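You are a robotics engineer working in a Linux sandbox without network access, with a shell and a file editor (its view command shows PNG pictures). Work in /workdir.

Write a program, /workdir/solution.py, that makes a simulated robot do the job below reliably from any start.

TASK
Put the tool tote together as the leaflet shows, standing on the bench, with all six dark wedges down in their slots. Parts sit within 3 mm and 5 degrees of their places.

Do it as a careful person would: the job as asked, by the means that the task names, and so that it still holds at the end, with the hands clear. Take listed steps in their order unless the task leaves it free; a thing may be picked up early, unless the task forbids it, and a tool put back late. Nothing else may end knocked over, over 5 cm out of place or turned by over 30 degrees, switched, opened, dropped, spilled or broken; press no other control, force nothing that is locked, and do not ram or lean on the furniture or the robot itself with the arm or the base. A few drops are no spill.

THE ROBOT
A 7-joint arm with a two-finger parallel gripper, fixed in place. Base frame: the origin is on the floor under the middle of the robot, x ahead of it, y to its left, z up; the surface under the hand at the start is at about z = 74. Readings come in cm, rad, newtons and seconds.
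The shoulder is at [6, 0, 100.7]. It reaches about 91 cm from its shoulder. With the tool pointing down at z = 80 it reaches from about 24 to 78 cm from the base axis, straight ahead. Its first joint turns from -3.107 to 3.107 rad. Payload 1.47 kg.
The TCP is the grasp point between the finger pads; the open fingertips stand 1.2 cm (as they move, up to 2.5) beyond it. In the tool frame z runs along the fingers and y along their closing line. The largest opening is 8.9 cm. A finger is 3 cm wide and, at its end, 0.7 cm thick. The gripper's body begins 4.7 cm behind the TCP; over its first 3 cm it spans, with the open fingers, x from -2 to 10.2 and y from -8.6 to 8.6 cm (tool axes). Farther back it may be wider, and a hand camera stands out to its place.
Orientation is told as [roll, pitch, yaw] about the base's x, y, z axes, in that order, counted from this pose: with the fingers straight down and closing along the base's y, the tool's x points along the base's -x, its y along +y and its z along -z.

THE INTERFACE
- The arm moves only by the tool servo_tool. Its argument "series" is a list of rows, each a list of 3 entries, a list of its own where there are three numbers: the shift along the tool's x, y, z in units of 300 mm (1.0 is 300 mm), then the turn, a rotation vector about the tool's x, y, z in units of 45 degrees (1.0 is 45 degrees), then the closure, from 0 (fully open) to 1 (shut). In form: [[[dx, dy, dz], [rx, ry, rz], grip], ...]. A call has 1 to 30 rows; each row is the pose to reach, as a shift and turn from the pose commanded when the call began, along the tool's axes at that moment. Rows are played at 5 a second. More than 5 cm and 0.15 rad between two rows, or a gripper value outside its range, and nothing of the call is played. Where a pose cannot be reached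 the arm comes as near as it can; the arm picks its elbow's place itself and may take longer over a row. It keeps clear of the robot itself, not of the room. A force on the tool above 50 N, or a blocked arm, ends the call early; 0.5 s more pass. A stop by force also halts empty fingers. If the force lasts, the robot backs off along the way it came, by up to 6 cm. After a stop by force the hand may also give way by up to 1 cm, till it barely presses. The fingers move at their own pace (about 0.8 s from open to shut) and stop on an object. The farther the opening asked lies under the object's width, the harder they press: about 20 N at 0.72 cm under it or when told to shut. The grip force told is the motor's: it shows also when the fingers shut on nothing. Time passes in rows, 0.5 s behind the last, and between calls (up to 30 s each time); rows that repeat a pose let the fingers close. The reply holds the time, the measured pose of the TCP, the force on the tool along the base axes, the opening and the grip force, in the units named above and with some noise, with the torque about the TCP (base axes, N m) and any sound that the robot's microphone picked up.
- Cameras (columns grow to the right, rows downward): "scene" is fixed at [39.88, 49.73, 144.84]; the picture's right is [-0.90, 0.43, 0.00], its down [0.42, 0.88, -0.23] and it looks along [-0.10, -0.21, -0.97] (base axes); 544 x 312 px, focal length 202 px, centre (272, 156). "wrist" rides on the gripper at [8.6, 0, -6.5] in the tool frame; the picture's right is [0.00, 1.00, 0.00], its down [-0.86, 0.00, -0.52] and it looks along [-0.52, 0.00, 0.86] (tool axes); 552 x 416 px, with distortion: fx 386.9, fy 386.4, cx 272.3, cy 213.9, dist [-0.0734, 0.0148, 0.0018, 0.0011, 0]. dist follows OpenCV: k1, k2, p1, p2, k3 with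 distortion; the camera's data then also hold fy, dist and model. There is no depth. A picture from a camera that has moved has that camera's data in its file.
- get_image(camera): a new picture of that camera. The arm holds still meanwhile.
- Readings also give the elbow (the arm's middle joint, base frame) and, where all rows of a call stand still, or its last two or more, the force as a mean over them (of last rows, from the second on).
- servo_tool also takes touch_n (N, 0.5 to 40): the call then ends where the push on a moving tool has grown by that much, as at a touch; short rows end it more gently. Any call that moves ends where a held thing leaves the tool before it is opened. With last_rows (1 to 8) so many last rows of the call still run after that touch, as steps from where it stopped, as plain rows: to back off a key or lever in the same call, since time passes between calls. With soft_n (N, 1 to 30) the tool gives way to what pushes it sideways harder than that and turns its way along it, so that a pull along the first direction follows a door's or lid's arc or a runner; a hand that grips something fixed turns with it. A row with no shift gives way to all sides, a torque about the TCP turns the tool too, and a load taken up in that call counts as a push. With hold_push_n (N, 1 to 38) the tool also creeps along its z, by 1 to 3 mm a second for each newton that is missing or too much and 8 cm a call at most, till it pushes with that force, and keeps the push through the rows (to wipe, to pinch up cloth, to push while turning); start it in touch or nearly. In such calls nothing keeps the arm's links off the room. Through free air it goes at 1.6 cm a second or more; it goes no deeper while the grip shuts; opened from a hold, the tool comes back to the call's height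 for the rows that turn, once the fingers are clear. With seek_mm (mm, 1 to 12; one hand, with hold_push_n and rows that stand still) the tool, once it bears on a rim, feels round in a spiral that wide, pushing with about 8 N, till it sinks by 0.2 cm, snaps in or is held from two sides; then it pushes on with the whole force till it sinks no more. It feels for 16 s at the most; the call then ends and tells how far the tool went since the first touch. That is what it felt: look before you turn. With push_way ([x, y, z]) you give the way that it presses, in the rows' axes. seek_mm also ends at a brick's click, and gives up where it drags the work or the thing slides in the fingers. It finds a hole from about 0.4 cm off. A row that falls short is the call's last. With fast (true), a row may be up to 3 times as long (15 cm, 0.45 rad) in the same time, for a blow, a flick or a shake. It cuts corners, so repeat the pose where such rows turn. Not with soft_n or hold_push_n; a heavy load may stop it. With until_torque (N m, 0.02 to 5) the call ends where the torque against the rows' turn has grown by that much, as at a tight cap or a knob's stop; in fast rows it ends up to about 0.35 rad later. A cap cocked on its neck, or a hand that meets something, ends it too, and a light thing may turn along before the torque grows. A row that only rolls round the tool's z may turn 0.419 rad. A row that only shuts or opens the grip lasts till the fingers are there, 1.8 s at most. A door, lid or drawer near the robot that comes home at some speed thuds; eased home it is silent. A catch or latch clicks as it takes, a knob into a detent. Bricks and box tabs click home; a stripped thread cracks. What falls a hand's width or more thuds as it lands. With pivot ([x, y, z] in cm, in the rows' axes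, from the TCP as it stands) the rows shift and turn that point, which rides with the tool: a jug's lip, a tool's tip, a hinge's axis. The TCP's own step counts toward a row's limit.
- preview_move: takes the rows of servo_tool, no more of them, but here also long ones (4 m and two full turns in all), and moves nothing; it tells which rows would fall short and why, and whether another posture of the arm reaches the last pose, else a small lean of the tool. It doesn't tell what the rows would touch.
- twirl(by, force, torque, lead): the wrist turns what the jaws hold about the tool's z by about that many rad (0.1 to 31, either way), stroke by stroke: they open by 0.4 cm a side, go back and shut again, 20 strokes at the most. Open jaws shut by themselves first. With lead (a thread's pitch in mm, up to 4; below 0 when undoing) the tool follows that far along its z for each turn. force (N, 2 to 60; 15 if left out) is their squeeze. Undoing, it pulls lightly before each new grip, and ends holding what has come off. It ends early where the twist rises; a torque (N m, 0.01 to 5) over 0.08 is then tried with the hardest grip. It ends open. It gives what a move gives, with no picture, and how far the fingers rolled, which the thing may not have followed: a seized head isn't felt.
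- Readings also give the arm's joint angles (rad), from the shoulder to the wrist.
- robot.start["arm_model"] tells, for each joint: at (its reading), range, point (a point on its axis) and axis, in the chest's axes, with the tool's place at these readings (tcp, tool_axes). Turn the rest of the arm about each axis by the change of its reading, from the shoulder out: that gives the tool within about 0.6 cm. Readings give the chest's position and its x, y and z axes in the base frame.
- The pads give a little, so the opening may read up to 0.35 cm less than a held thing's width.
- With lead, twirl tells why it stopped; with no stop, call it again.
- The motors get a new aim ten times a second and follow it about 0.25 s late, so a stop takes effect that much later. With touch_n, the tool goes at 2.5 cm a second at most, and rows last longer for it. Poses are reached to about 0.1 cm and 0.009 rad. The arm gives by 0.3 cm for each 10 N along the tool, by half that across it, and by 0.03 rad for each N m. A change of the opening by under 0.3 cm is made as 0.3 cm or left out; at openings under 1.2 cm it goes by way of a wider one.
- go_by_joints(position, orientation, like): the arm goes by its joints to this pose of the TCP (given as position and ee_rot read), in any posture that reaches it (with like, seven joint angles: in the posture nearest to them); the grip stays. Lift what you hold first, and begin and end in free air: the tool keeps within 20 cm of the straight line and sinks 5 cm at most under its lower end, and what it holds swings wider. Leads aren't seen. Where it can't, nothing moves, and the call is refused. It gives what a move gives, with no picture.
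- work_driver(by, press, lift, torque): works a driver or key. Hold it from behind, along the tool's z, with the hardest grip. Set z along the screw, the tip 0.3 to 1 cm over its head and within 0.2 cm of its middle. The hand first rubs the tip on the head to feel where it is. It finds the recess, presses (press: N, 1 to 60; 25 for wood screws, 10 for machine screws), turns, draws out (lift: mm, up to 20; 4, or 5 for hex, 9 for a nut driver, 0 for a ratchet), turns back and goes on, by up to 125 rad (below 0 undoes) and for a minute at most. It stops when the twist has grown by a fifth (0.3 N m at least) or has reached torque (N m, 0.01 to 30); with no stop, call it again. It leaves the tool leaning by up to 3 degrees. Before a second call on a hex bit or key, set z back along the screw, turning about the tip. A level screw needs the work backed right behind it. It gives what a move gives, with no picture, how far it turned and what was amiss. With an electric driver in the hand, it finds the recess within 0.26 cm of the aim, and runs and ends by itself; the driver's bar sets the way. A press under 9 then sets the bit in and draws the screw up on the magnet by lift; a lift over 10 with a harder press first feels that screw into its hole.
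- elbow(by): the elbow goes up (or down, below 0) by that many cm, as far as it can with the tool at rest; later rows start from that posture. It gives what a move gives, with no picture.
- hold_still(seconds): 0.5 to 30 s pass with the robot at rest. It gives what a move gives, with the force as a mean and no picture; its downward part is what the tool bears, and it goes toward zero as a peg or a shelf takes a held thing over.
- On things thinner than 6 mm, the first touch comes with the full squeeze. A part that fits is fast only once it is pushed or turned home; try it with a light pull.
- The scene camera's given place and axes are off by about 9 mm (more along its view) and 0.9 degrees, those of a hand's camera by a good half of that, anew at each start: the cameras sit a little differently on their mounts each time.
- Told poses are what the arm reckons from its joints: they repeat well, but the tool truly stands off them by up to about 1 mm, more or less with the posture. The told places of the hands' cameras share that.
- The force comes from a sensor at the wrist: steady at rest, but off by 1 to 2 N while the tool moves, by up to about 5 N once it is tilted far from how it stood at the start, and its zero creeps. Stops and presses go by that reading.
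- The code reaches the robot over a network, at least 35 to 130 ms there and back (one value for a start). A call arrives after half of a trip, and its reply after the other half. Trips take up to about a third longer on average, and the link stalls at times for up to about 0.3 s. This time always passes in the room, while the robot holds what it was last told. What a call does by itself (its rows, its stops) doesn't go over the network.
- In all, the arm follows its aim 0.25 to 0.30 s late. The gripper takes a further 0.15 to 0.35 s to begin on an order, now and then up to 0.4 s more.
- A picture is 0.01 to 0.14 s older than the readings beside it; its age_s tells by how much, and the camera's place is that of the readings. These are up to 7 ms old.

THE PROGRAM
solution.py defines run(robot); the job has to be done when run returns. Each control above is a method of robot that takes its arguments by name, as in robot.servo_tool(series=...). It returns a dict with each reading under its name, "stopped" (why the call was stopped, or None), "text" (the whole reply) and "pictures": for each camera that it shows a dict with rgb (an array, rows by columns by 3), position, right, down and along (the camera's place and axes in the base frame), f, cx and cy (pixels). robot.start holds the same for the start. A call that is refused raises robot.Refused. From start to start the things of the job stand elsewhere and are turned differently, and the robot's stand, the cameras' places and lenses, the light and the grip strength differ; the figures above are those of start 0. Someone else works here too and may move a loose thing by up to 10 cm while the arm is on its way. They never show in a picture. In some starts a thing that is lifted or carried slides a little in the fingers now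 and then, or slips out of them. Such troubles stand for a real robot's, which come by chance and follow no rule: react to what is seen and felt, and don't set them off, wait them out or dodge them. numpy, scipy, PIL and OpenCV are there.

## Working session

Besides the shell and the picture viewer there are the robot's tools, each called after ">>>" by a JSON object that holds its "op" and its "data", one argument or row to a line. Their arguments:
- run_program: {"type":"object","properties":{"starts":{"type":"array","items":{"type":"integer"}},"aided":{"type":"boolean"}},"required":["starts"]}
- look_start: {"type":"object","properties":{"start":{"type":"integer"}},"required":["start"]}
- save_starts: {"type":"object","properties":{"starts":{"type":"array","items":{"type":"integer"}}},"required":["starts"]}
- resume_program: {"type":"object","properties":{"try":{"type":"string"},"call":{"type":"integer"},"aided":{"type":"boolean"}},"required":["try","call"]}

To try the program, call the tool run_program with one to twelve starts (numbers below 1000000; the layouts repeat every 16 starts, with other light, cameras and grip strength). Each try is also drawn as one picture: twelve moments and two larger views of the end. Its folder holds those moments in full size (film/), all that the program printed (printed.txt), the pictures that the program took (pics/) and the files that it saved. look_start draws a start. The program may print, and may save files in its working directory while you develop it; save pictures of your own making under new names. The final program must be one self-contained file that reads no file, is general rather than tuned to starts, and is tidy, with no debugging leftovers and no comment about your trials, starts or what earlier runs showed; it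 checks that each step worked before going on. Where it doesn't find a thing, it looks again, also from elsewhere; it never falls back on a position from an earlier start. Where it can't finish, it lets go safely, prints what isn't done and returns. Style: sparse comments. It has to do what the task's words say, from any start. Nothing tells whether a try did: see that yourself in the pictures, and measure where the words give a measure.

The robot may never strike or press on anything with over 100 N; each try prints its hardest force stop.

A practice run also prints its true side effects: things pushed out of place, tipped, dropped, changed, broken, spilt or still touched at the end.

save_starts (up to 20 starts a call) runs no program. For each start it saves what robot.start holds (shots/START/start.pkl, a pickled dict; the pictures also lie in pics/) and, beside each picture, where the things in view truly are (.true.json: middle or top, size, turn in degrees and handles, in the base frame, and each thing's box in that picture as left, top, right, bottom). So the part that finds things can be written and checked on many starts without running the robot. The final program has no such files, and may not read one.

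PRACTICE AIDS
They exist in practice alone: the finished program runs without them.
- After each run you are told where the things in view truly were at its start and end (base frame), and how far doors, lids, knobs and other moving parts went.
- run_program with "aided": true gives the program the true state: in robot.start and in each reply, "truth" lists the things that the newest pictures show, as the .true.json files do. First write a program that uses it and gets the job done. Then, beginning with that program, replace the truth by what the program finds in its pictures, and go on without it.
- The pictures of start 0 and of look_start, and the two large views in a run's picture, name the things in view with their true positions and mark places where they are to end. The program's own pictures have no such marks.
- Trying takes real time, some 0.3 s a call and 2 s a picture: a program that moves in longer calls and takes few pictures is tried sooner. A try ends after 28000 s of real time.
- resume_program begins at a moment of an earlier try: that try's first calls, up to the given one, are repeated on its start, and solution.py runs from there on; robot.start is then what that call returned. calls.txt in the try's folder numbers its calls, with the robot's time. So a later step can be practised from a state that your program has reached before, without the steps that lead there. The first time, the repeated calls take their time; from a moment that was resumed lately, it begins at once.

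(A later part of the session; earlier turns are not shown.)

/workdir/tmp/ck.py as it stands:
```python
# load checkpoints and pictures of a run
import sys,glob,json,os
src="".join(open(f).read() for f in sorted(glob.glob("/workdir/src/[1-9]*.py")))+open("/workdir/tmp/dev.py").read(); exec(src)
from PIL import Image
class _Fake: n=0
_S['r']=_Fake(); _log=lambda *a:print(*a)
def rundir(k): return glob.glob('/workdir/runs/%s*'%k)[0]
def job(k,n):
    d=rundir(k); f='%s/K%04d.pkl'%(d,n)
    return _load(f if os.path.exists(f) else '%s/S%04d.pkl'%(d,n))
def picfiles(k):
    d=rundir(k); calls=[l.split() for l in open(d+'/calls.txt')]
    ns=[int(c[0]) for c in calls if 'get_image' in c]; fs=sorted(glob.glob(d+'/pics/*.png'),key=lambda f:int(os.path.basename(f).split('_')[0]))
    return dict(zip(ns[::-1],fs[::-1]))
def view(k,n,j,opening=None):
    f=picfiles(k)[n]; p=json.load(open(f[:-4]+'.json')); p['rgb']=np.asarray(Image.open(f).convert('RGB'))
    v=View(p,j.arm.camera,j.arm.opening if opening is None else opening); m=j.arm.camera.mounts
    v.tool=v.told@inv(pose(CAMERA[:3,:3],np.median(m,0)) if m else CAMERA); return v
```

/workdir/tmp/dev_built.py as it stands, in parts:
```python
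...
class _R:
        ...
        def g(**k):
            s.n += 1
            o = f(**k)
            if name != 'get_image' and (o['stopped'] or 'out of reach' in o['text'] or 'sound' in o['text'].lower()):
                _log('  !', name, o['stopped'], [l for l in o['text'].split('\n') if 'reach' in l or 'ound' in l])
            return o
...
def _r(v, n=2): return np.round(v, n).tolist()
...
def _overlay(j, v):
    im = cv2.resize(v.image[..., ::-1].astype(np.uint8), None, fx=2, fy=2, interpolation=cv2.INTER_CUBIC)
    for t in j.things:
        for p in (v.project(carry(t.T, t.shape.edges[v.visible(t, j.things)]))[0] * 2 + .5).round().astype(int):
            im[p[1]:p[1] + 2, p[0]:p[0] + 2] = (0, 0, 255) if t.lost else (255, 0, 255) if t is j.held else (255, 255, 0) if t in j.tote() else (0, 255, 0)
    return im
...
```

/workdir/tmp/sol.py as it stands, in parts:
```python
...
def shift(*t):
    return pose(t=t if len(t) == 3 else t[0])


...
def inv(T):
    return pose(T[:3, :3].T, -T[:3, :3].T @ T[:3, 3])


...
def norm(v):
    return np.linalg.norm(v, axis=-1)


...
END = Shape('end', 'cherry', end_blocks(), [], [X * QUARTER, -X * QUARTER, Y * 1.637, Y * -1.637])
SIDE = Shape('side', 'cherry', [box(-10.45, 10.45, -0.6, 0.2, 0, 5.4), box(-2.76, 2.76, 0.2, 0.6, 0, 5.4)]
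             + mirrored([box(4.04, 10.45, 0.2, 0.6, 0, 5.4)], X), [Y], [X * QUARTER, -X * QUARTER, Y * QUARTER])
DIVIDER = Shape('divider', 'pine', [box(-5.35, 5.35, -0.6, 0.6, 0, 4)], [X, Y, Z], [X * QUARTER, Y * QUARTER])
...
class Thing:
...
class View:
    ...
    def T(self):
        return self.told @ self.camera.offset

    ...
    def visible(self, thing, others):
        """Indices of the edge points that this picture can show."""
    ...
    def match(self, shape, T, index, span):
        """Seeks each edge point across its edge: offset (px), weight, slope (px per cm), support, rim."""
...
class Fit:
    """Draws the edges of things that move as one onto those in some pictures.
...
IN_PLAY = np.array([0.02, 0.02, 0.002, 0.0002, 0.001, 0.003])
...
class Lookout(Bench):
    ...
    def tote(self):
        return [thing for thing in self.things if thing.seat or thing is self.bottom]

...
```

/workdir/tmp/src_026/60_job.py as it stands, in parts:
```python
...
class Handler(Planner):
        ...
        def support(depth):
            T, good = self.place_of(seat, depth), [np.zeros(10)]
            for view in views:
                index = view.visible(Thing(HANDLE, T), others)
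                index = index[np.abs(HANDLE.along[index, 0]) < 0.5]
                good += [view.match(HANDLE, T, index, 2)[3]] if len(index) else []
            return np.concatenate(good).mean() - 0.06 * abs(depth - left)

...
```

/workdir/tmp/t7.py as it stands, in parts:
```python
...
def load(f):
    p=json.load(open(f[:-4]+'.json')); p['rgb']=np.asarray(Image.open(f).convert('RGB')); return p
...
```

```bash
cd /workdir; for k in 361 363; do t=$(grep -n "TROUBLE.*sticks" runs/053_start$k/log.txt | head -1 | cut -d: -f1); sed -n "$((t-16)),$((t+4))p" runs/053_start$k/log.txt | cut -c1-205; echo; done
```

```text
 495 look held 0.88/97 d[0.05, -0.01, -0.06] r[0.0, -0.003, 0.001] left 4.60 miss [[-0.4, -1.8, -2.9], [0.3, -1.6, 3.0]] rot [-0.055, 0.003, 0.006] tote 0.77/377 [57.06, -9.53, 73.9]  
 497 look held 0.87/97 d[0.05, -0.01, -0.06] r[0.0, -0.003, 0.001] left 4.58 miss [[-0.2, -1.3, -2.8], [-0.2, -1.1, 2.9]] rot [-0.054, 0.003, 0.0] tote 0.74/374 [57.08, -9.53, 73.87]  
 504   creep True steps 6 of 0.64 F [-0.4, -0.3, 0.0, -0.1, -0.2, -0.2, -0.3]
 508   creep False steps 3 of 0.4 F [-0.3, -0.3, 0.3, 2.2]
 514   creep True steps 5 of 0.54 F [-0.4, 0.8, 1.0, 1.1, 1.3, 2.5]
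 516 look held 0.84/96 d[0.05, -0.01, -0.08] r[0.0, -0.003, 0.001] left 3.89 miss [[0.5, 1.1, -0.3], [0.2, 1.1, 0.3]] rot [-0.006, -0.002, -0.003] tote 0.78/364 [57.03, -9.53, 73.92]  
 516 advance 0.3
 517   ! servo_tool stopped in row 5: the force on the tool changed by as much as was asked; the commanded pose now lies on the row's line, as far along as the tool got []
 520 look held 0.72/97 d[0.05, -0.01, -0.25] r[0.0, -0.003, -0.004] left 4.07 miss [[0.1, 1.5, 0.2], [0.3, 1.5, -0.2]] rot [0.003, -0.003, 0.002] tote 0.58/348 [57.08, -9.51, 73.98]  
 521   ! servo_tool stopped in row 5: the force on the tool changed by as much as was asked; the commanded pose now lies on the row's line, as far along as the tool got []
 524 look held 0.72/96 d[0.05, -0.01, -0.28] r[0.0, -0.003, -0.004] left 3.91 miss [[-0.0, 0.8, -0.0], [0.1, 0.8, 0.0]] rot [-0.001, 0.004, 0.001] tote 0.55/339 [57.09, -9.53, 73.94]  
 525   ! servo_tool stopped in row 5: the force on the tool changed by as much as was asked; the commanded pose now lies on the row's line, as far along as the tool got []
 528 look held 0.72/95 d[0.04, -0.01, -0.34] r[-0.0, -0.003, -0.004] left 3.75 miss [[-0.2, 1.2, 0.4], [-0.3, 1.2, -0.4]] rot [0.007, 0.0, -0.001] tote 0.58/324 [57.08, -9.52, 73.96]  
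 529   ! servo_tool stopped in row 5: the force on the tool changed by as much as was asked; the commanded pose now lies on the row's line, as far along as the tool got []
 532 look held 0.70/95 d[0.04, -0.0, -0.37] r[0.0, -0.003, -0.004] left 3.84 miss [[-1.6, 0.8, 0.6], [-1.4, 0.8, -0.6]] rot [0.011, -0.001, 0.001] tote 0.58/332 [57.05, -9.53, 73.93]  
 532 withdraw
 533 TROUBLE the divider sticks
 534 look held 0.62/97 d[0.04, -0.01, -0.36] r[-0.0, -0.003, -0.004] left 4.98 miss [[-1.0, 0.6, 0.6], [-0.8, 0.6, -0.6]] rot [0.01, -0.001, 0.002] tote 0.62/371 [57.06, -9.52, 73.94]  
 535   ! servo_tool stopped in row 6: the force on the tool changed by as much as was asked; the commanded pose now lies on the row's line, as far along as the tool got []
 538 == next divider done 8 clock 1034.5 cpu 167
 538 find divider [57.2, -13.1, 83.7]

 375 look held 0.90/131 d[-0.04, -0.05, 0.14] r[-0.0, 0.002, -0.0] left 12.79 miss [[1.6, -9.4, 1.0], [1.7, -8.3, -1.0]] rot [-0.004, -0.009, -0.005] tote 0.87/168 [41.41, 33.3, 73.89]  
 375   route short 0 2 top 14.4
 377 look held 0.92/131 d[-0.04, -0.04, 0.15] r[-0.001, 0.0, 0.0] left 11.07 miss [[0.9, -4.4, -0.2], [0.9, -5.3, 0.2]] rot [-0.006, 0.002, 0.005] tote 0.87/152 [41.47, 33.29, 73.91]  
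 377 align 9.85 0
 379 look held 0.92/131 d[-0.04, -0.04, 0.15] r[-0.001, -0.002, -0.0] left 10.72 miss [[-1.3, -0.2, -5.1], [-1.0, 0.1, 5.2]] rot [-0.005, 0.049, -0.001] tote 0.88/151 [41.44, 33.31, 73.91]  
 381 look held 0.92/131 d[-0.04, -0.04, 0.15] r[-0.002, -0.002, 0.0] left 10.69 miss [[-1.9, 0.9, -4.5], [-1.7, -0.1, 4.6]] rot [0.0, 0.044, 0.005] tote 0.88/151 [41.44, 33.32, 73.91]  
 383 look held 0.92/131 d[-0.04, -0.04, 0.15] r[-0.001, -0.002, 0.0] left 10.60 miss [[-1.8, 0.2, -5.2], [-1.5, 0.5, 5.3]] rot [-0.002, 0.05, -0.001] tote 0.87/151 [41.42, 33.33, 73.91]  
 392   creep True steps 8 of 0.85 F [-0.8, -0.8, -1.0, -1.0, -0.9, -0.9, -0.7, -0.7, -0.6]
 396   creep True steps 3 of 0.3 F [-0.0, 0.0, 0.2, 0.1]
 406   creep True steps 9 of 0.9 F [-0.8, -0.8, -0.9, -0.9, -0.8, -0.5, -0.5, -0.8, -0.6, -0.8]
 408 look held 0.91/131 d[-0.04, -0.03, 0.15] r[-0.001, -0.002, -0.0] left 9.46 miss [[-1.4, -0.1, -0.6], [-1.4, -0.6, 0.6]] rot [-0.001, 0.006, 0.003] tote 0.91/152 [41.37, 33.38, 73.91]  
 408 pass_ledge
 410 look held 0.91/131 d[-0.04, -0.03, 0.15] r[-0.001, -0.002, 0.0] left 6.98 miss [[-0.1, 0.6, 0.2], [-0.1, -0.1, -0.2]] rot [-0.001, -0.001, 0.003] tote 0.95/144 [41.32, 33.39, 73.9]  
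 410 advance 0.3
 412 look held 0.93/136 d[0.01, -0.05, 0.42] r[0.001, -0.079, 0.003] left 4.61 miss [[-3.8, 0.1, -7.7], [-3.2, 0.3, 7.9]] rot [0.002, 0.075, -0.001] tote 0.94/128 [41.31, 33.41, 73.9]  
 412 withdraw
 413 TROUBLE the side sticks
 414 look held 0.93/136 d[0.01, -0.04, 0.42] r[-0.001, -0.079, -0.001] left 11.77 miss [[-3.0, 1.2, -7.8], [-2.4, -0.3, 7.9]] rot [0.0, 0.075, 0.007] tote 0.92/154 [41.38, 33.34, 73.92]  
 414 set_down
 414   route low 20 3 top 16.3
 418 look held 0.93/139 d[0.01, -0.04, 0.43] r[-0.0, -0.083, 0.003] left 0.06 miss [[1.8, -75.6, -0.1], [2.2, -88.0, 0.1]] rot [-0.007, 0.001, 0.059] tote 0.17/33 [41.38, 33.34, 73.91]  
```

```bash
cd /workdir; export OMP_NUM_THREADS=1; sed -n 398,460p runs/053_start370/log.txt | grep -v "route\|withdraw" | cut -c1-205; cat tmp/L.py; cat tmp/Lc.py
```

```text
 856 TROUBLE the divider does not enter
 857 look held 0.88/126 d[-0.05, -0.0, 0.06] r[0.001, -0.005, -0.001] left 4.77 miss [[0.1, -1.0, -3.0], [-0.2, -0.8, 3.1]] rot [-0.057, 0.0, -0.003] tote 0.69/381 [45.46, 46.71, 73.88]  
 857 set_down
 862 look held 0.88/126 d[-0.05, -0.0, 0.06] r[0.002, -0.005, -0.001] left -1.47 miss [[-236.9, 128.8, -0.3], [-239.5, 128.8, 0.3]] rot [-0.005, 0.004, -0.025] tote 0.00/0 [45.46, 46.71, 73.87]  
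 870   creep False steps 6 of 2.5 F [0.1, 0.2, 0.2, 0.2, 0.1, 0.2, 1.4]
 873 look  tote 0.00/0 [45.46, 46.71, 73.87]  
 873 inspect
 890   inspected 9
 890 == next divider done 8 clock 1597.0 cpu 212
 890 take divider [56.0, 18.5, 75.9] G [-0.0, 0.0, 2.85] tilt 0.0 w 1.2 goal 0.0
 894 look  tote 0.00/0 [45.46, 46.71, 73.87]  
 897 look held 0.91/128 d[0.03, 0.01, -0.11] r[0.001, -0.0, 0.0] tote 0.00/0 [45.46, 46.71, 73.87]  
 897   opening 1.2
 901 look held 0.88/128 d[0.03, 0.0, -0.12] r[0.0, -0.0, -0.0] left 7.67 miss [[5.7, 5.1, 0.1], [5.6, 5.1, -0.1]] rot [0.001, -0.002, -0.001] tote 0.78/457 [45.45, 46.72, 73.91]  
 903 look held 0.88/128 d[0.03, 0.0, -0.12] r[0.001, -0.0, -0.001] left 4.90 miss [[5.9, 0.7, 0.0], [6.0, 0.7, -0.0]] rot [0.001, -0.003, 0.001] tote 0.77/388 [45.47, 46.73, 73.89]  
 903 align 4.0 4
 905 look held 0.87/128 d[0.03, 0.0, -0.12] r[0.001, -0.0, -0.001] left 4.59 miss [[0.1, -2.4, -3.1], [0.4, -2.2, 3.1]] rot [-0.058, 0.001, 0.003] tote 0.78/360 [45.5, 46.73, 73.9]  
 907 look held 0.87/128 d[0.03, 0.0, -0.12] r[0.001, -0.0, -0.001] left 4.57 miss [[-0.1, -2.4, -2.9], [0.3, -2.3, 2.9]] rot [-0.055, -0.002, 0.004] tote 0.81/359 [45.49, 46.74, 73.9]  
 914   creep True steps 6 of 0.63 F [0.1, 0.1, 0.1, 0.0, 0.1, 0.1, 0.1]
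 918   creep False steps 3 of 0.4 F [-0.2, -0.1, -0.0, 1.1]
 924   creep True steps 5 of 0.54 F [0.4, 1.0, 1.2, 1.7, 1.8, 3.3]
 926 look held 0.85/128 d[0.03, 0.0, -0.13] r[0.002, -0.0, -0.001] left 3.96 miss [[0.4, 0.8, -0.5], [1.0, 0.8, 0.5]] rot [-0.009, -0.006, 0.005] tote 0.79/343 [45.46, 46.7, 73.93]  
 927 align 4.0 5
 929 look held 0.86/128 d[0.03, 0.0, -0.13] r[0.001, -0.0, -0.001] left 4.60 miss [[0.7, 1.1, -3.0], [0.9, 1.2, 3.1]] rot [-0.057, -0.001, 0.002] tote 0.75/378 [45.46, 46.7, 73.89]  
 931 look held 0.86/128 d[0.03, 0.0, -0.13] r[0.001, -0.0, -0.001] left 4.56 miss [[0.4, 0.6, -3.0], [0.1, 0.7, 3.0]] rot [-0.056, 0.005, -0.002] tote 0.75/374 [45.45, 46.7, 73.89]  
 933 look held 0.86/128 d[0.03, 0.0, -0.13] r[0.001, -0.0, -0.001] left 4.55 miss [[0.6, 0.4, -3.0], [0.3, 0.6, 3.0]] rot [-0.056, -0.002, -0.002] tote 0.77/375 [45.46, 46.69, 73.89]  
 935 look held 0.86/128 d[0.03, 0.0, -0.13] r[0.001, -0.0, -0.001] left 4.56 miss [[0.1, 0.1, -3.0], [0.2, 0.3, 3.0]] rot [-0.056, -0.002, 0.0] tote 0.75/375 [45.45, 46.68, 73.89]  
 942   creep True steps 6 of 0.62 F [0.1, 0.2, 0.1, 0.1, 0.1, 0.2, 0.2]
 945   creep False steps 2 of 0.4 F [0.1, 0.7, 2.7]
 951   creep True steps 5 of 0.54 F [0.3, 1.0, 1.7, 1.4, 1.5, 2.4]
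 953 look held 0.83/128 d[0.03, 0.0, -0.13] r[0.001, -0.0, -0.001] left 4.01 miss [[-0.2, 0.5, -0.2], [0.5, 0.5, 0.2]] rot [-0.004, -0.002, 0.006] tote 0.84/349 [45.4, 46.62, 73.88]  
 954 align 4.0 6
 956 look held 0.86/128 d[0.03, 0.0, -0.13] r[0.001, -0.0, -0.001] left 4.60 miss [[2.2, 0.2, -2.9], [1.9, 0.4, 2.9]] rot [-0.054, -0.004, -0.002] tote 0.76/373 [45.4, 46.62, 73.88]  
 958 look held 0.86/128 d[0.03, 0.0, -0.14] r[0.001, -0.0, -0.001] left 4.54 miss [[1.7, -0.6, -3.1], [1.6, -0.5, 3.1]] rot [-0.058, 0.005, -0.001] tote 0.76/373 [45.4, 46.61, 73.88]  
 960 look held 0.86/128 d[0.03, 0.0, -0.13] r[0.001, -0.0, -0.001] left 4.56 miss [[1.4, -1.0, -3.2], [1.1, -0.8, 3.2]] rot [-0.06, 0.0, -0.002] tote 0.81/371 [45.4, 46.62, 73.88]  
 967   creep True steps 6 of 0.62 F [0.1, 0.2, 0.3, 0.2, 1.2, 1.2, 0.1]
 971   creep False steps 3 of 0.4 F [0.0, 0.0, 1.0, 2.7]
 977   creep False steps 5 of 0.54 F [0.2, 0.4, 0.9, 1.6, 2.1, 3.7]
 978 look held 0.83/128 d[0.03, 0.0, -0.14] r[0.001, -0.0, -0.001] left 3.68 miss [[0.3, 0.4, -3.4], [1.3, 0.6, 3.5]] rot [-0.065, -0.001, 0.009] tote 0.74/307 [45.32, 46.56, 73.86]  
 979 align 4.0 7
 981 look held 0.87/128 d[0.03, 0.0, -0.14] r[0.001, -0.0, -0.001] left 4.61 miss [[-0.6, -1.2, -2.9], [0.4, -1.0, 3.0]] rot [-0.055, 0.003, 0.008] tote 0.82/372 [45.24, 46.44, 73.84]  
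 983 look held 0.85/128 d[0.03, 0.0, -0.14] r[0.001, -0.0, -0.001] left 4.55 miss [[-1.3, -0.6, -3.0], [-1.2, -0.5, 3.1]] rot [-0.057, -0.004, 0.001] tote 0.80/377 [45.22, 46.44, 73.84]  
 985 look held 0.87/128 d[0.03, 0.0, -0.14] r[0.001, -0.0, -0.001] left 4.58 miss [[-0.8, -0.2, -3.0], [-0.8, 0.0, 3.0]] rot [-0.056, -0.004, 0.001] tote 0.76/376 [45.22, 46.42, 73.84]  
 987 look held 0.86/128 d[0.03, 0.0, -0.14] r[0.001, -0.0, -0.001] left 4.62 miss [[-0.9, -0.4, -2.9], [-0.5, -0.2, 2.9]] rot [-0.054, -0.0, 0.004] tote 0.79/379 [45.21, 46.43, 73.85]  
 989 look held 0.87/128 d[0.03, 0.0, -0.14] r[0.001, -0.0, -0.001] left 4.59 miss [[-1.5, -0.2, -2.9], [-1.7, -0.1, 3.0]] rot [-0.055, -0.001, -0.001] tote 0.81/380 [45.21, 46.42, 73.86]  
 991 look held 0.86/128 d[0.03, 0.0, -0.14] r[0.001, -0.0, -0.001] left 4.55 miss [[-0.6, -0.5, -3.1], [-0.5, -0.4, 3.2]] rot [-0.058, -0.0, 0.001] tote 0.81/378 [45.21, 46.42, 73.84]  
 993 look held 0.86/128 d[0.03, 0.0, -0.14] r[0.001, -0.0, -0.001] left 4.59 miss [[-0.8, -0.2, -3.1], [-0.7, -0.0, 3.1]] rot [-0.058, -0.001, 0.001] tote 0.83/380 [45.21, 46.43, 73.84]  
1001   creep True steps 7 of 0.65 F [0.2, 0.2, 0.1, 0.2, 1.2, 0.5, 0.3, 0.4]
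1004   creep False steps 2 of 0.4 F [-0.2, 0.3, 2.4]
1010   creep True steps 5 of 0.54 F [0.0, 1.3, 1.7, 1.6, 1.8, 2.5]
1012 look held 0.88/123 d[0.03, 0.0, -0.13] r[0.001, -0.0, -0.001] left 3.64 miss [[-0.8, -0.0, -0.3], [-0.2, -0.0, 0.3]] rot [-0.006, -0.0, 0.005] tote 0.81/308 [45.14, 46.31, 73.83]  
1012 advance 0.3
1014 look held 0.95/90 d[0.03, 0.0, -0.13] r[-0.0, -0.0, -0.0] left 1.70 miss [[-0.4, -0.7, -0.3], [-0.0, -0.7, 0.3]] rot [-0.007, 0.001, 0.004] tote 0.83/227 [45.14, 46.29, 73.83]  
1016 look held 0.92/68 d[0.03, 0.0, -0.13] r[-0.0, -0.0, -0.0] left 0.28 miss [[-0.7, -0.5, -0.3], [-0.3, -0.5, 0.3]] rot [-0.006, -0.0, 0.004] tote 0.85/202 [45.14, 46.29, 73.87]  
1020   creep False steps 3 of 0.7 F [0.3, 0.2, 0.7, 2.5]
1023 look  tote 0.84/430 [45.15, 46.3, 73.82]  
1023 check True False [0.0, -0.0, -0.0] [-0.0, 0.001, 0.0]
import sys,cv2,glob,numpy as np
d=glob.glob('runs/%s*'%sys.argv[1])[0]; ims=[cv2.imread('%s/L%04d.jpg'%(d,int(n))) for n in sys.argv[2:]]
if len(ims)>1: ims=[cv2.resize(i,None,fx=.72,fy=.72,interpolation=cv2.INTER_AREA) for i in ims]; ims+=[ims[0]*0]*(len(ims)%2); ims=[np.hstack(ims[i:i+2]) for i in range(0,len(ims),2)]
cv2.imwrite('tmp/v.png',np.vstack(ims))
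# crops of several overlays: Lc.py RUN x0 x1 y0 y1 n...
import sys,cv2,glob,numpy as np
d=glob.glob('runs/%s*'%sys.argv[1])[0]; x0,x1,y0,y1=map(int,sys.argv[2:6]); ims=[cv2.putText(cv2.imread('%s/L%04d.jpg'%(d,int(n)))[y0:y1,x0:x1].copy(),n,(4,20),0,.7,(0,255,255),2) for n in sys.argv[6:]]
k=max(1,1500//(x1-x0)); ims+=[ims[0]*0]*(-len(ims)%min(k,len(ims))); cv2.imwrite('tmp/v.png',np.vstack([np.hstack(ims[i:i+k]) for i in range(0,len(ims),k)]))
```

```bash
cd /workdir; export OMP_NUM_THREADS=1; cat > tmp/t15b.py <<'EOF'
exec(open('/workdir/tmp/ck.py').read())
k='053_start370'; ims=[]
for n in (515,857,926,1023):
    j=job(k,n); v=view(k,n,j); o=_overlay(j,v); raw=cv2.resize(v.image[...,::-1].astype(np.uint8),None,fx=2,fy=2,interpolation=cv2.INTER_CUBIC)
    print(n,[(t.shape.name,_r(10*(t.T@inv(j.bottom.T@t.seat.T))[:3,:3]@np.zeros(3)+10*(inv(j.bottom.T)@t.T)[:3,3]-10*t.seat.T[:3,3],1),round(Fit([t],[v],j.things,IN_PLAY/100,spans=(2,2)).score,2)) for t in j.tote() if t.shape in (SIDE,END)], _r(j.arm.camera.offset[:3,3]))
    if n in (515,926): ims.append(np.hstack([raw[130:700,170:930],o[130:700,170:930]]))
cv2.imwrite('/workdir/tmp/v.png',np.vstack(ims))
EOF
python3 tmp/t15b.py | cut -c1-300
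```

```text
515 [('end', [0.2, -0.5, -0.0], np.float64(0.89)), ('end', [-0.7, 0.0, 0.0], np.float64(0.1)), ('side', [0.1, -0.2, 0.0], np.float64(0.52)), ('side', [-0.2, -0.4, -0.0], np.float64(0.73))] [-0.22, -0.42, -1.39]
857 [('end', [-1.1, -0.4, 0.0], np.float64(0.07)), ('end', [-1.1, 0.0, -0.0], np.float64(0.9)), ('side', [-0.8, 0.8, 0.0], np.float64(0.63)), ('side', [0.5, 0.1, -0.1], np.float64(0.59))] [-0.22, -0.42, -1.39]
926 [('end', [0.2, 0.0, 0.0], np.float64(0.53)), ('end', [-1.2, 0.3, -0.0], np.float64(0.86)), ('side', [0.9, 0.7, 0.0], np.float64(0.91)), ('side', [0.9, 0.3, -0.1], np.float64(0.68))] [-0.22, -0.42, -1.39]
1023 [('end', [-0.0, -0.4, 0.0], np.float64(0.46)), ('end', [-1.1, -0.4, -0.0], np.float64(0.82)), ('side', [0.1, 0.5, 0.0], np.float64(0.87)), ('side', [0.3, -0.4, -0.1], np.float64(0.82))] [-0.22, -0.42, -1.39]
```

View /workdir/tmp/v.png

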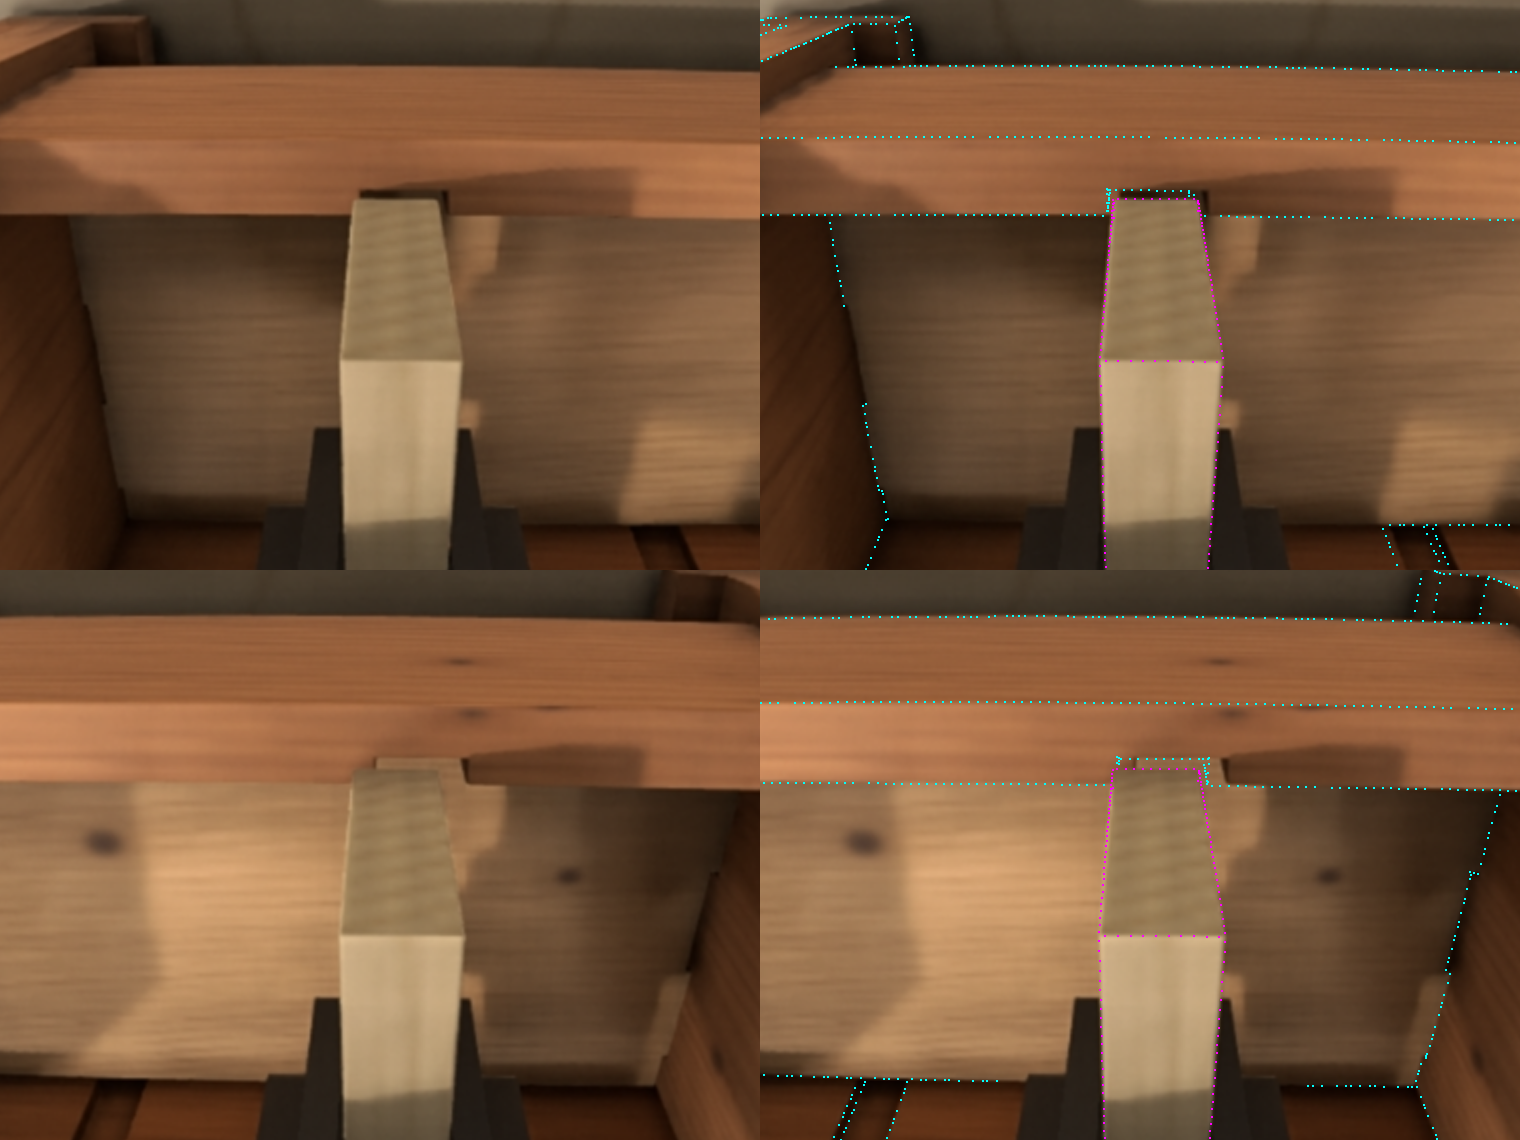

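```bash
cd /workdir; export OMP_NUM_THREADS=1; cat > tmp/t16b.py <<'EOF'
exec(open('/workdir/tmp/ck.py').read())
import re
def scan(thing,views,others):
    shape,others=thing.shape,[o for o in others if o is not thing]; out=[]
    for offset in np.arange(-7,8)*0.05:
        moved,total=Thing(shape,thing.T@shift(offset*X)),0
        for view in views:
            index=view.visible(moved,others)
            if len(index):
                *_,support,rim=view.match(shape,moved.T,index,2)
                across=np.abs(shape.along[index,0])<0.5
                total+=(support[across]-0.3).sum()+0.3*(support[rim&~across]-0.45).sum()
        out.append(total)
    return np.array(out)
res=[]
runs=sorted(d for d in glob.glob('/workdir/runs/0[45][0158-9]*')+glob.glob('/workdir/runs/053*') if os.path.exists(d+'/log.txt') and '274' not in d and '049' not in d)
for d in runs[int(sys.argv[1])::2]:
    k=os.path.basename(d); on=False; misses=0; rows=[]
    for l in open(d+'/log.txt'):
        if '== next' in l: on='divider' in l
        if on and ' align ' in l: misses=int(l.split()[-1])
        m=re.match(r' *(\d+) look held.* left ([\d.]+) ',l)
        if on and m and 4.3<float(m[2])<9: rows.append((int(m[1]),float(m[2]),misses))
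    for n,left,ms in rows[:14 if '370' not in k else 99]:
        try: j=job(k,n); v=view(k,n,j)
        except Exception as e: continue
        if j.held is None or j.held.shape is not DIVIDER: continue
        sides=sorted([t for t in j.tote() if t.shape is SIDE],key=lambda t:norm(t.middle-v.T[:3,3]))
        res.append((k,n,left,ms,[scan(t,[v],j.things) for t in sides]))
pickle.dump(res,open('/workdir/tmp/t16b_%s.pkl'%sys.argv[1],'wb'))
EOF
(timeout 560 python3 tmp/t16b.py 0 & timeout 560 python3 tmp/t16b.py 1; wait) 2>&1 | tail -n 5
cat > tmp/t17b.py <<'EOF'
import pickle,numpy as np,collections
r=pickle.load(open('/workdir/tmp/t16b_0.pkl','rb'))+pickle.load(open('/workdir/tmp/t16b_1.pkl','rb'))
off=np.arange(-7,8)*0.05; print(len(r))
by=collections.defaultdict(list)
for k,n,left,ms,sc in r:
    o=[];
    for s in sc:
        e=s-np.minimum(2,12*np.abs(off)); i=e.argmax(); o.append((round(off[i]*10,1),round(s[i]-s[7],1)))
    by[k].append((n,left,ms,o))
cnt=collections.Counter((a,abs(o[a][0])) for k in by if '370' not in k for n,l,ms,o in by[k] for a in (0,1)); print(sorted(cnt.items()))
for k in sorted(by):
    if any(abs(x[0])>=1 for n,l,ms,o in by[k] for x in o): print(k,' '.join('%d/%.0f/m%d:%s'%(n,l,ms,','.join('%g(%.0f)'%x if x[0] else '0' for x in o)) for n,l,ms,o in by[k]))
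EOF
python3 tmp/t17b.py | sed 's/np.float64//g' | cut -c1-1500
```

```text
748
[((0, (0.0)), 498), ((0, (0.5)), 103), ((0, (1.0)), 20), ((0, (1.5)), 15), ((0, (2.0)), 1), ((0, (2.5)), 18), ((0, (3.0)), 2), ((0, (3.5)), 1), ((1, (0.0)), 515), ((1, (0.5)), 89), ((1, (1.0)), 14), ((1, (1.5)), 7), ((1, (2.0)), 32), ((1, (2.5)), 1)]
040_start280 488/8/m0:0,1(23) 490/5/m0:0,0 492/5/m0:0,0 494/5/m0:0,0 496/5/m0:0,0 542/8/m0:0,0.5(6) 544/5/m0:0,0.5(4) 546/5/m0:0.5(1),0.5(4) 548/5/m0:0,0.5(4) 550/5/m0:0,0.5(5)
040_start282 467/8/m0:1(10),0 469/5/m0:1(8),0 471/5/m0:0.5(7),0 473/5/m0:0.5(2),0 475/5/m0:0.5(3),0 535/8/m0:0,0 537/5/m0:0,0 539/5/m0:0,0 541/5/m0:0,0
040_start285 477/7/m0:-0.5(6),2(30) 478/7/m0:0,1.5(31) 502/8/m0:0,1.5(35) 504/5/m0:0,2(30) 506/5/m0:0,2(34) 508/5/m0:0,2(36) 519/5/m1:0,2(35) 521/5/m1:0,2(33) 531/5/m2:0,1.5(44) 533/5/m2:0,2(31) 543/5/m3:0,1.5(32) 545/5/m3:0,2(33) 606/8/m3:0,0 608/5/m3:-0.5(6),0
040_start287 484/8/m0:0.5(11),0 486/5/m0:0.5(10),0 488/5/m0:1(9),0 551/7/m0:0,0 553/5/m0:0,0 555/5/m0:0,0 557/5/m0:0,0 559/5/m0:0,0
040_start290 527/9/m0:-1.5(15),1.5(30) 529/5/m0:-0.5(9),0 531/5/m0:-0.5(1),0 533/5/m0:0,0 535/5/m0:0,0 537/5/m0:0,0 603/8/m0:0,0.5(9) 605/5/m0:0,0.5(2) 607/5/m0:0,0 609/5/m0:0,0 611/5/m0:0,0
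041_start293 502/8/m0:-1.5(23),0 504/5/m0:-1(15),0 506/5/m0:-0.5(7),0 508/5/m0:-2.5(10),0 553/8/m0:-1(2),0 555/5/m0:-0.5(5),0 557/4/m0:-0.5(4),0 559/5/m0:-0.5(12),0 561/5/m0:-0.5(10),0
041_start295 526/8/m0:1(27),0 528/5/m0:1(24),0 530/5/m0:1.5(17),0 532/5/m0:1.5(19),0 574/8/m0:0.5(14),0 576/5/m0:0.5(11),0 578/5/m0:0.5(7),0 580/5/m0:0.5(3),0 582/5/m0:0,0 584/5/m0:0.5(3),0.5(1)
045_start305 499/8/m0:0,1(30) 501/5/m0:0,1(24) 503/5/m0:0,0.5(9) 505/5/m0:0,0 568/8/m0:0,0.5(2) 570/5/m0:0,0 572/5/m0:0,0 574/5/m0:0,0 576/5/m0:0,0
045_start310 625/8/m0:3(3),0
045_start313 477/8/m0:1(13),0 479/5/m0:1(16),0 481/5/m0:1(11),0 483/5/m0:0.5(6),0 485/5/m0:0.5(8),0 487/5/m0:0.5(7),0 489/5/m0:0.5(4),0 531/8/m0:0,-0.5(2) 533/5/m0:0,0 535/5/m0:0,0 537/5/m0:0,0 539/5/m0:0,0
045_start314 530/8/m0:1.5(16),0 532/5/m0:1.5(21),0 534/5/m0:1.5(20),0 536/5/m0:1.5(16),0 538/5/m0:1.5(18),0 540/5/m0:1.5(17),0 566/6/m0:0.5(3),0 643/8/m0:-3(25),0 645/5/m0:-2.5(24),0 647/5/m0:-2.5(24),0 649/5/m0:-2.5(30),0 671/4/m1:-2.5(20),0 673/5/m1:-2.5(31),0 675/5/m1:-2.5(29),0
048_start1061 514/8/m0:0,0.5(12) 516/5/m0:0,0 518/5/m0:0,0 562/8/m0:0,0 564/5/m0:0,-0.5(1) 566/5/m0:0,0 568/5/m0:0,-1(2) 570/5/m0:0,0
048_start324 518/8/m0:0.5(8),0 520/5/m0:0,0 522/5/m0:0,0 524/5/m0:0,0 526/5/m0:0,0 570/8/m0:0,0.5(1) 572/5/m0:0,0 574/5/m0:0,-0.5(3) 576/5/m0:0,-2.5(3)
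048_start328 508/8/m0:0,1(31) 510/5/m0:0,0.5(28) 512/5/m0:0,0.5(16) 514/5/m0:0,0.5(11) 516/5/m0:0,0.5(4) 560/8/m0:0,0.5(5) 562/5/m0:0,0.5(2) 564/5/m0:0,0.5(2) 566/5/m0:0,0.5(4) 568/5/m0:0,0.5(2)
048_start329 470/8/m0:0,0 472/5/m0:0,0 474/5/m0:0,0 476/5/m0:0,0 478/5/m0:0,0 521/8/m0:0.5(2),0 523/5/m0:0.5(2),0 525/5/m0:0,-1(4) 527/5/m0:0,-1(4) 529/5/m0:0,-1(4)
048_start330 507/8/m0:0,0 509/5/m0:0,0 511/4/m0:0,0 513/5/m0:0,0 515/5/m0:0,0 577/8/m0:0,-1(7) 579/5/m0:0,-0.5(8) 581/5/m0:0,-0.5(4) 583/5/m0:0,-0.5(6) 585/5/m0:0,-0.5(6)
048_start331 477/8/m0:-0.5(12),1.5(26) 479/5/m0:-0.5(12),2(25) 481/5/m0:-0.5(2),2(29) 483/5/m0:0,2(32) 492/5/m1:0,2(32) 494/5/m1:0,2(26) 503/5/m2:0,2(30) 505/5/m2:0,2(28) 507/5/m2:0,2(28) 509/5/m2:0,2(31) 511/5/m2:0,2(31) 513/5/m2:0,2(32) 523/5/m3:0,2(29) 525/5/m3:0,2(32)
048_start335 524/8/m0:2.5(26),0 526/5/m0:2.5(16),0 528/5/m0:2.5(20),0 530/5/m0:2.5(18),0 532/5/m0:2.5(22),0 534/5/m0:2.5(21),0 556/5/m1:1.5(5),0 558/5/m1:1.5(7),0 621/8/m1:0,0 623/5/m1:0,0 625/5/m0:0,0 627/5/m0:0,0 629/5/m0:0,0
050_start336 452/8/m0:1(15),0 454/5/m0:0,0 456/5/m0:0,0 458/5/m0:0,0 460/5/m0:0.5(1),0 504/8/m0:0,-1(4) 506/5/m0:0,0 508/4/m0:0.5(2),0.5(2) 510/5/m0:0,0 512/5/m0:0,-0.5(1) 514/5/m0:0,-0.5(2)
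050_start337 483/8/m0:-0.5(8),1(28) 485/5/m0:0,0.5(22) 487/5/m0:0,0 551/7/m0:0,0.5(1) 553/5/m0:-0.5(3),0.5(3) 555/5/m0:0,0.5(4) 557/5/m0:0,0.5(4) 559/5/m0:0,0.5(5) 561/5/m0:0,0.5(6)
050_start338 512/8/m0:-1(19),0 514/5/m0:-0.5(8),0 516/4/m0:-0.5(14),0 518/5/m0:-0.5(10),0 520/5/m0:-0.5(8),0 522/5/m0:-0.5(10),0 584/8/m0:0,0 586/5/m0:0,0 588/4/m0:0,0 590/5/m0:0,0 592/5/m0:0,0
050_start339 500/8/m0:-0.5(10),0 502/5/m0:-0.5(12),0 504/5/m0:0,0 506/5/m0:0,0 551/8/m0:1(16),0 553/5/m0:1(12),0 555/5/m0:1(4),0 557/5/m0:0,0
050_start340 495/8/m0:0,0 497/5/m0:0,0 499/4/m0:0,0 501/5/m0:0,0 544/8/m0:0,0 546/5/m0:0,0 548/5/m0:0,0 550/5/m0:1(1),0
050_start347 486/8/m0:0,2(31) 488/5/m0:0,2(38) 490/5/m0:0,2(37) 492/5/m0:0,2(36) 494/5/m0:0,2(37) 504/5/m1:0,2(36) 506/5/m1:0,2(34) 516/5/m2:0,2(29) 518/5/m2:0,2(32) 528/5/m3:0,2(36) 530/5/m3:0,2(36) 591/8/m3:0,0 593/5/m3:0,0 595/5/m0:0,0
053_start360 463/6/m0:-0.5(14),1.5(30) 464/6/m0:-0.5(8),1(26) 485/8/m0:0,1(31) 487/5/m0:-0.5(2),0.5(20) 489/5/m0:0,0.5(1) 491/5/m0:0,0 493/5/m0:0,0 495/5/m0:0,0 538/8/m0:0,0 540/5/m0:-0.5(4),0 542/5/m0:0,0
053_start361 489/8/m0:2.5(44),0 491/5/m0:2.5(34),0 493/5/m0:2.5(30),0 495/5/m0:2.5(27),0 497/5/m0:2.5(29),0 534/5/m0:1.5(27),1(27) 560/8/m0:1(15),0 562/5/m0:1(11),0 564/5/m0:0.5(5),0 566/5/m0:0,0 568/5/m0:0,0 633/8/m0:0,0 635/5/m0:0,0 637/5/m0:0,0
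053_start362 585/8/m0:-1(10),0 587/5/m0:0,0 589/4/m0:-0.5(2),0 591/5/m0:0,0 593/5/m0:0,0 654/8/m0:0,0 656/5/m0:-0.5(2),0 658/5/m0:0,0
053_start366 543/8/m0:2(40),0 545/5/m0:1.5(28),0 547/5/m0:3.5(24),0 549/5/m0:1.5(27),0 594/6/m0:0,0 595/6/m0:0,0 616/7/m0:0,0 618/5/m0:0,0 620/5/m0:0,0 622/5/m0:0.5(1),0 624/5/m0:0,0
053_start367 475/8/m0:1(27),0 477/5/m0:0,0 479/5/m0:0.5(2),0 481/5/m0:0,0 483/5/m0:0,0 547/8/m0:0.5(6),0 549/5/m0:0,0 551/5/m0:-0.5(1),0 553/5/m0:-0.5(2),0
053_start370 502/8/m0:-2(24),1.5(34) 504/5/m0:-2(26),1.5(35) 506/5/m0:-2(22),2(28) 508/5/m0:-2(25),2(35) 518/5/m1:-2.5(25),2(32) 520/5/m1:-2.5(26),2(29) 522/5/m1:-2.5(24),2(28) 531/5/m2:-2.5(28),2(29) 533/5/m2:-2.5(22),2(26) 535/5/m2:-2.5(23),2(29) 544/5/m3:-3(27),2(24) 546/5/m3:-3(23),2(24) 548/5/m3:-3(24),2.5(23) 557/5/m3:-3(31),2(31) 582/8/m3:-3(25),2(29) 584/5/m3:-3(26),2(28) 586/5/m4:-3(27),2(37) 588/5/m4:-3(23),2(33) 598/5/m5:-3(32),2(30) 600/5/m5:-3.5(22),2(30) 609/5/m6:-3.5(28),2(29) 611/5/m6:-3.5(29),2.5(26) 620/5/m7:-3.5(33),2.5(27) 622/5/m7:-3.5(27),2(28) 624/5/m7:-3.5(26),2(28) 626/5/m7:-3.5(30),2(28) 628/5/m7:-3.5(24),2.5(22) 649/5/m7:-3.5(27),1(36) 675/8/m7:-3.5(17),1(31) 677/5/m7:-3.5(26),1(37) 679/5/m8:-3.5(23),1(33) 681/5/m8:-3.5(20),0.5(24) 683/5/m8:-3.5(22),0 685/5/m8:-3.5(20),0 687/5/m8:-3.5(19),0 707/5/m9:-3.5(6),0 709/5/m9:-3.5(8),0 711/5/m9:-3.5(10),0 713/5/m9:-3.5(8),0 723/5/m10:-3.5(8),0 725/5/m10:0,0 727/5/m10:-2.5(3),0 729/5/m10:-3.5(3),0 731/5/m10:-0.5(1),0 733/5/m10:0,0 742/5/m11:0,0 744/5/m11:0,0 746/5/m11:0,0 748/5/m11:-0.5(1),0 750/5/m11:-0.5(1),0 752/5/m11:0,0 754/5/m11:0,0 774/4/m11:-3.5(2),0 801/8/m11:-2.5(26),-2(29) 803/5/m11:-2.5(26),-2(33) 805/5/m0:-2.5(20),-2(32) 807/5/m0:-2.5(25),-2(29) 809/5/m0:-2.5(20),-2(30) 811/5/m0:-2.5(24),-2(31) 813/5/m0:-2.5(27),-2(29) 815/5/m0:-2.5(23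),-2(30) 824/5/m1:-2(22),-2(34) 835/5/m2:-2(22),-2(30) 837/5/m2:-2(19),-2(30) 847/5/m3:-2.5(24),-2(31) 857/5/m3:-2.5(26),-2(31) 901/8/m3:-2.5(31),-1(35) 903/5/m3:-
```

```bash
cd /workdir; ls src; wc -l src/*; cat build.sh; cat dev.sh; cat tmp/ed.py
```

```text
10_geom.py
20_vision.py
30_arm.py
40_bench.py
45_lookout.py
50_plan.py
60_job.py
x_base.py
   268 src/10_geom.py
   433 src/20_vision.py
   200 src/30_arm.py
   276 src/40_bench.py
   339 src/45_lookout.py
   479 src/50_plan.py
   581 src/60_job.py
    74 src/x_base.py
  2650 total
#!/bin/bash
cd /workdir; cat src/[1-9]*.py > solution.py; cp solution.py tmp/sol.py
for f in "$@"; do cat $f >> solution.py; done
#!/bin/bash
# dev.sh "python config"
cd /workdir; sed "s|^#DEVCONF|$1|" tmp/dev.py > tmp/dev_built.py; ./build.sh tmp/dev_built.py; python3 -c "import ast;ast.parse(open('solution.py').read())"
def sub(f,a,b,n=1):
    s=open(f).read(); assert s.count(a)>=1,(f,a); open(f,'w').write(s.replace(a,b) if n==0 else s.replace(a,b,n))
def between(f,a,b,new):
    s=open(f).read(); i=s.index(a); k=s.index(b,i) if b else len(s); open(f,'w').write(s[:i]+new+s[k:])
G,V,A,B,L,P,J,D='src/10_geom.py','src/20_vision.py','src/30_arm.py','src/40_bench.py','src/45_lookout.py','src/50_plan.py','src/60_job.py','tmp/dev.py'
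```

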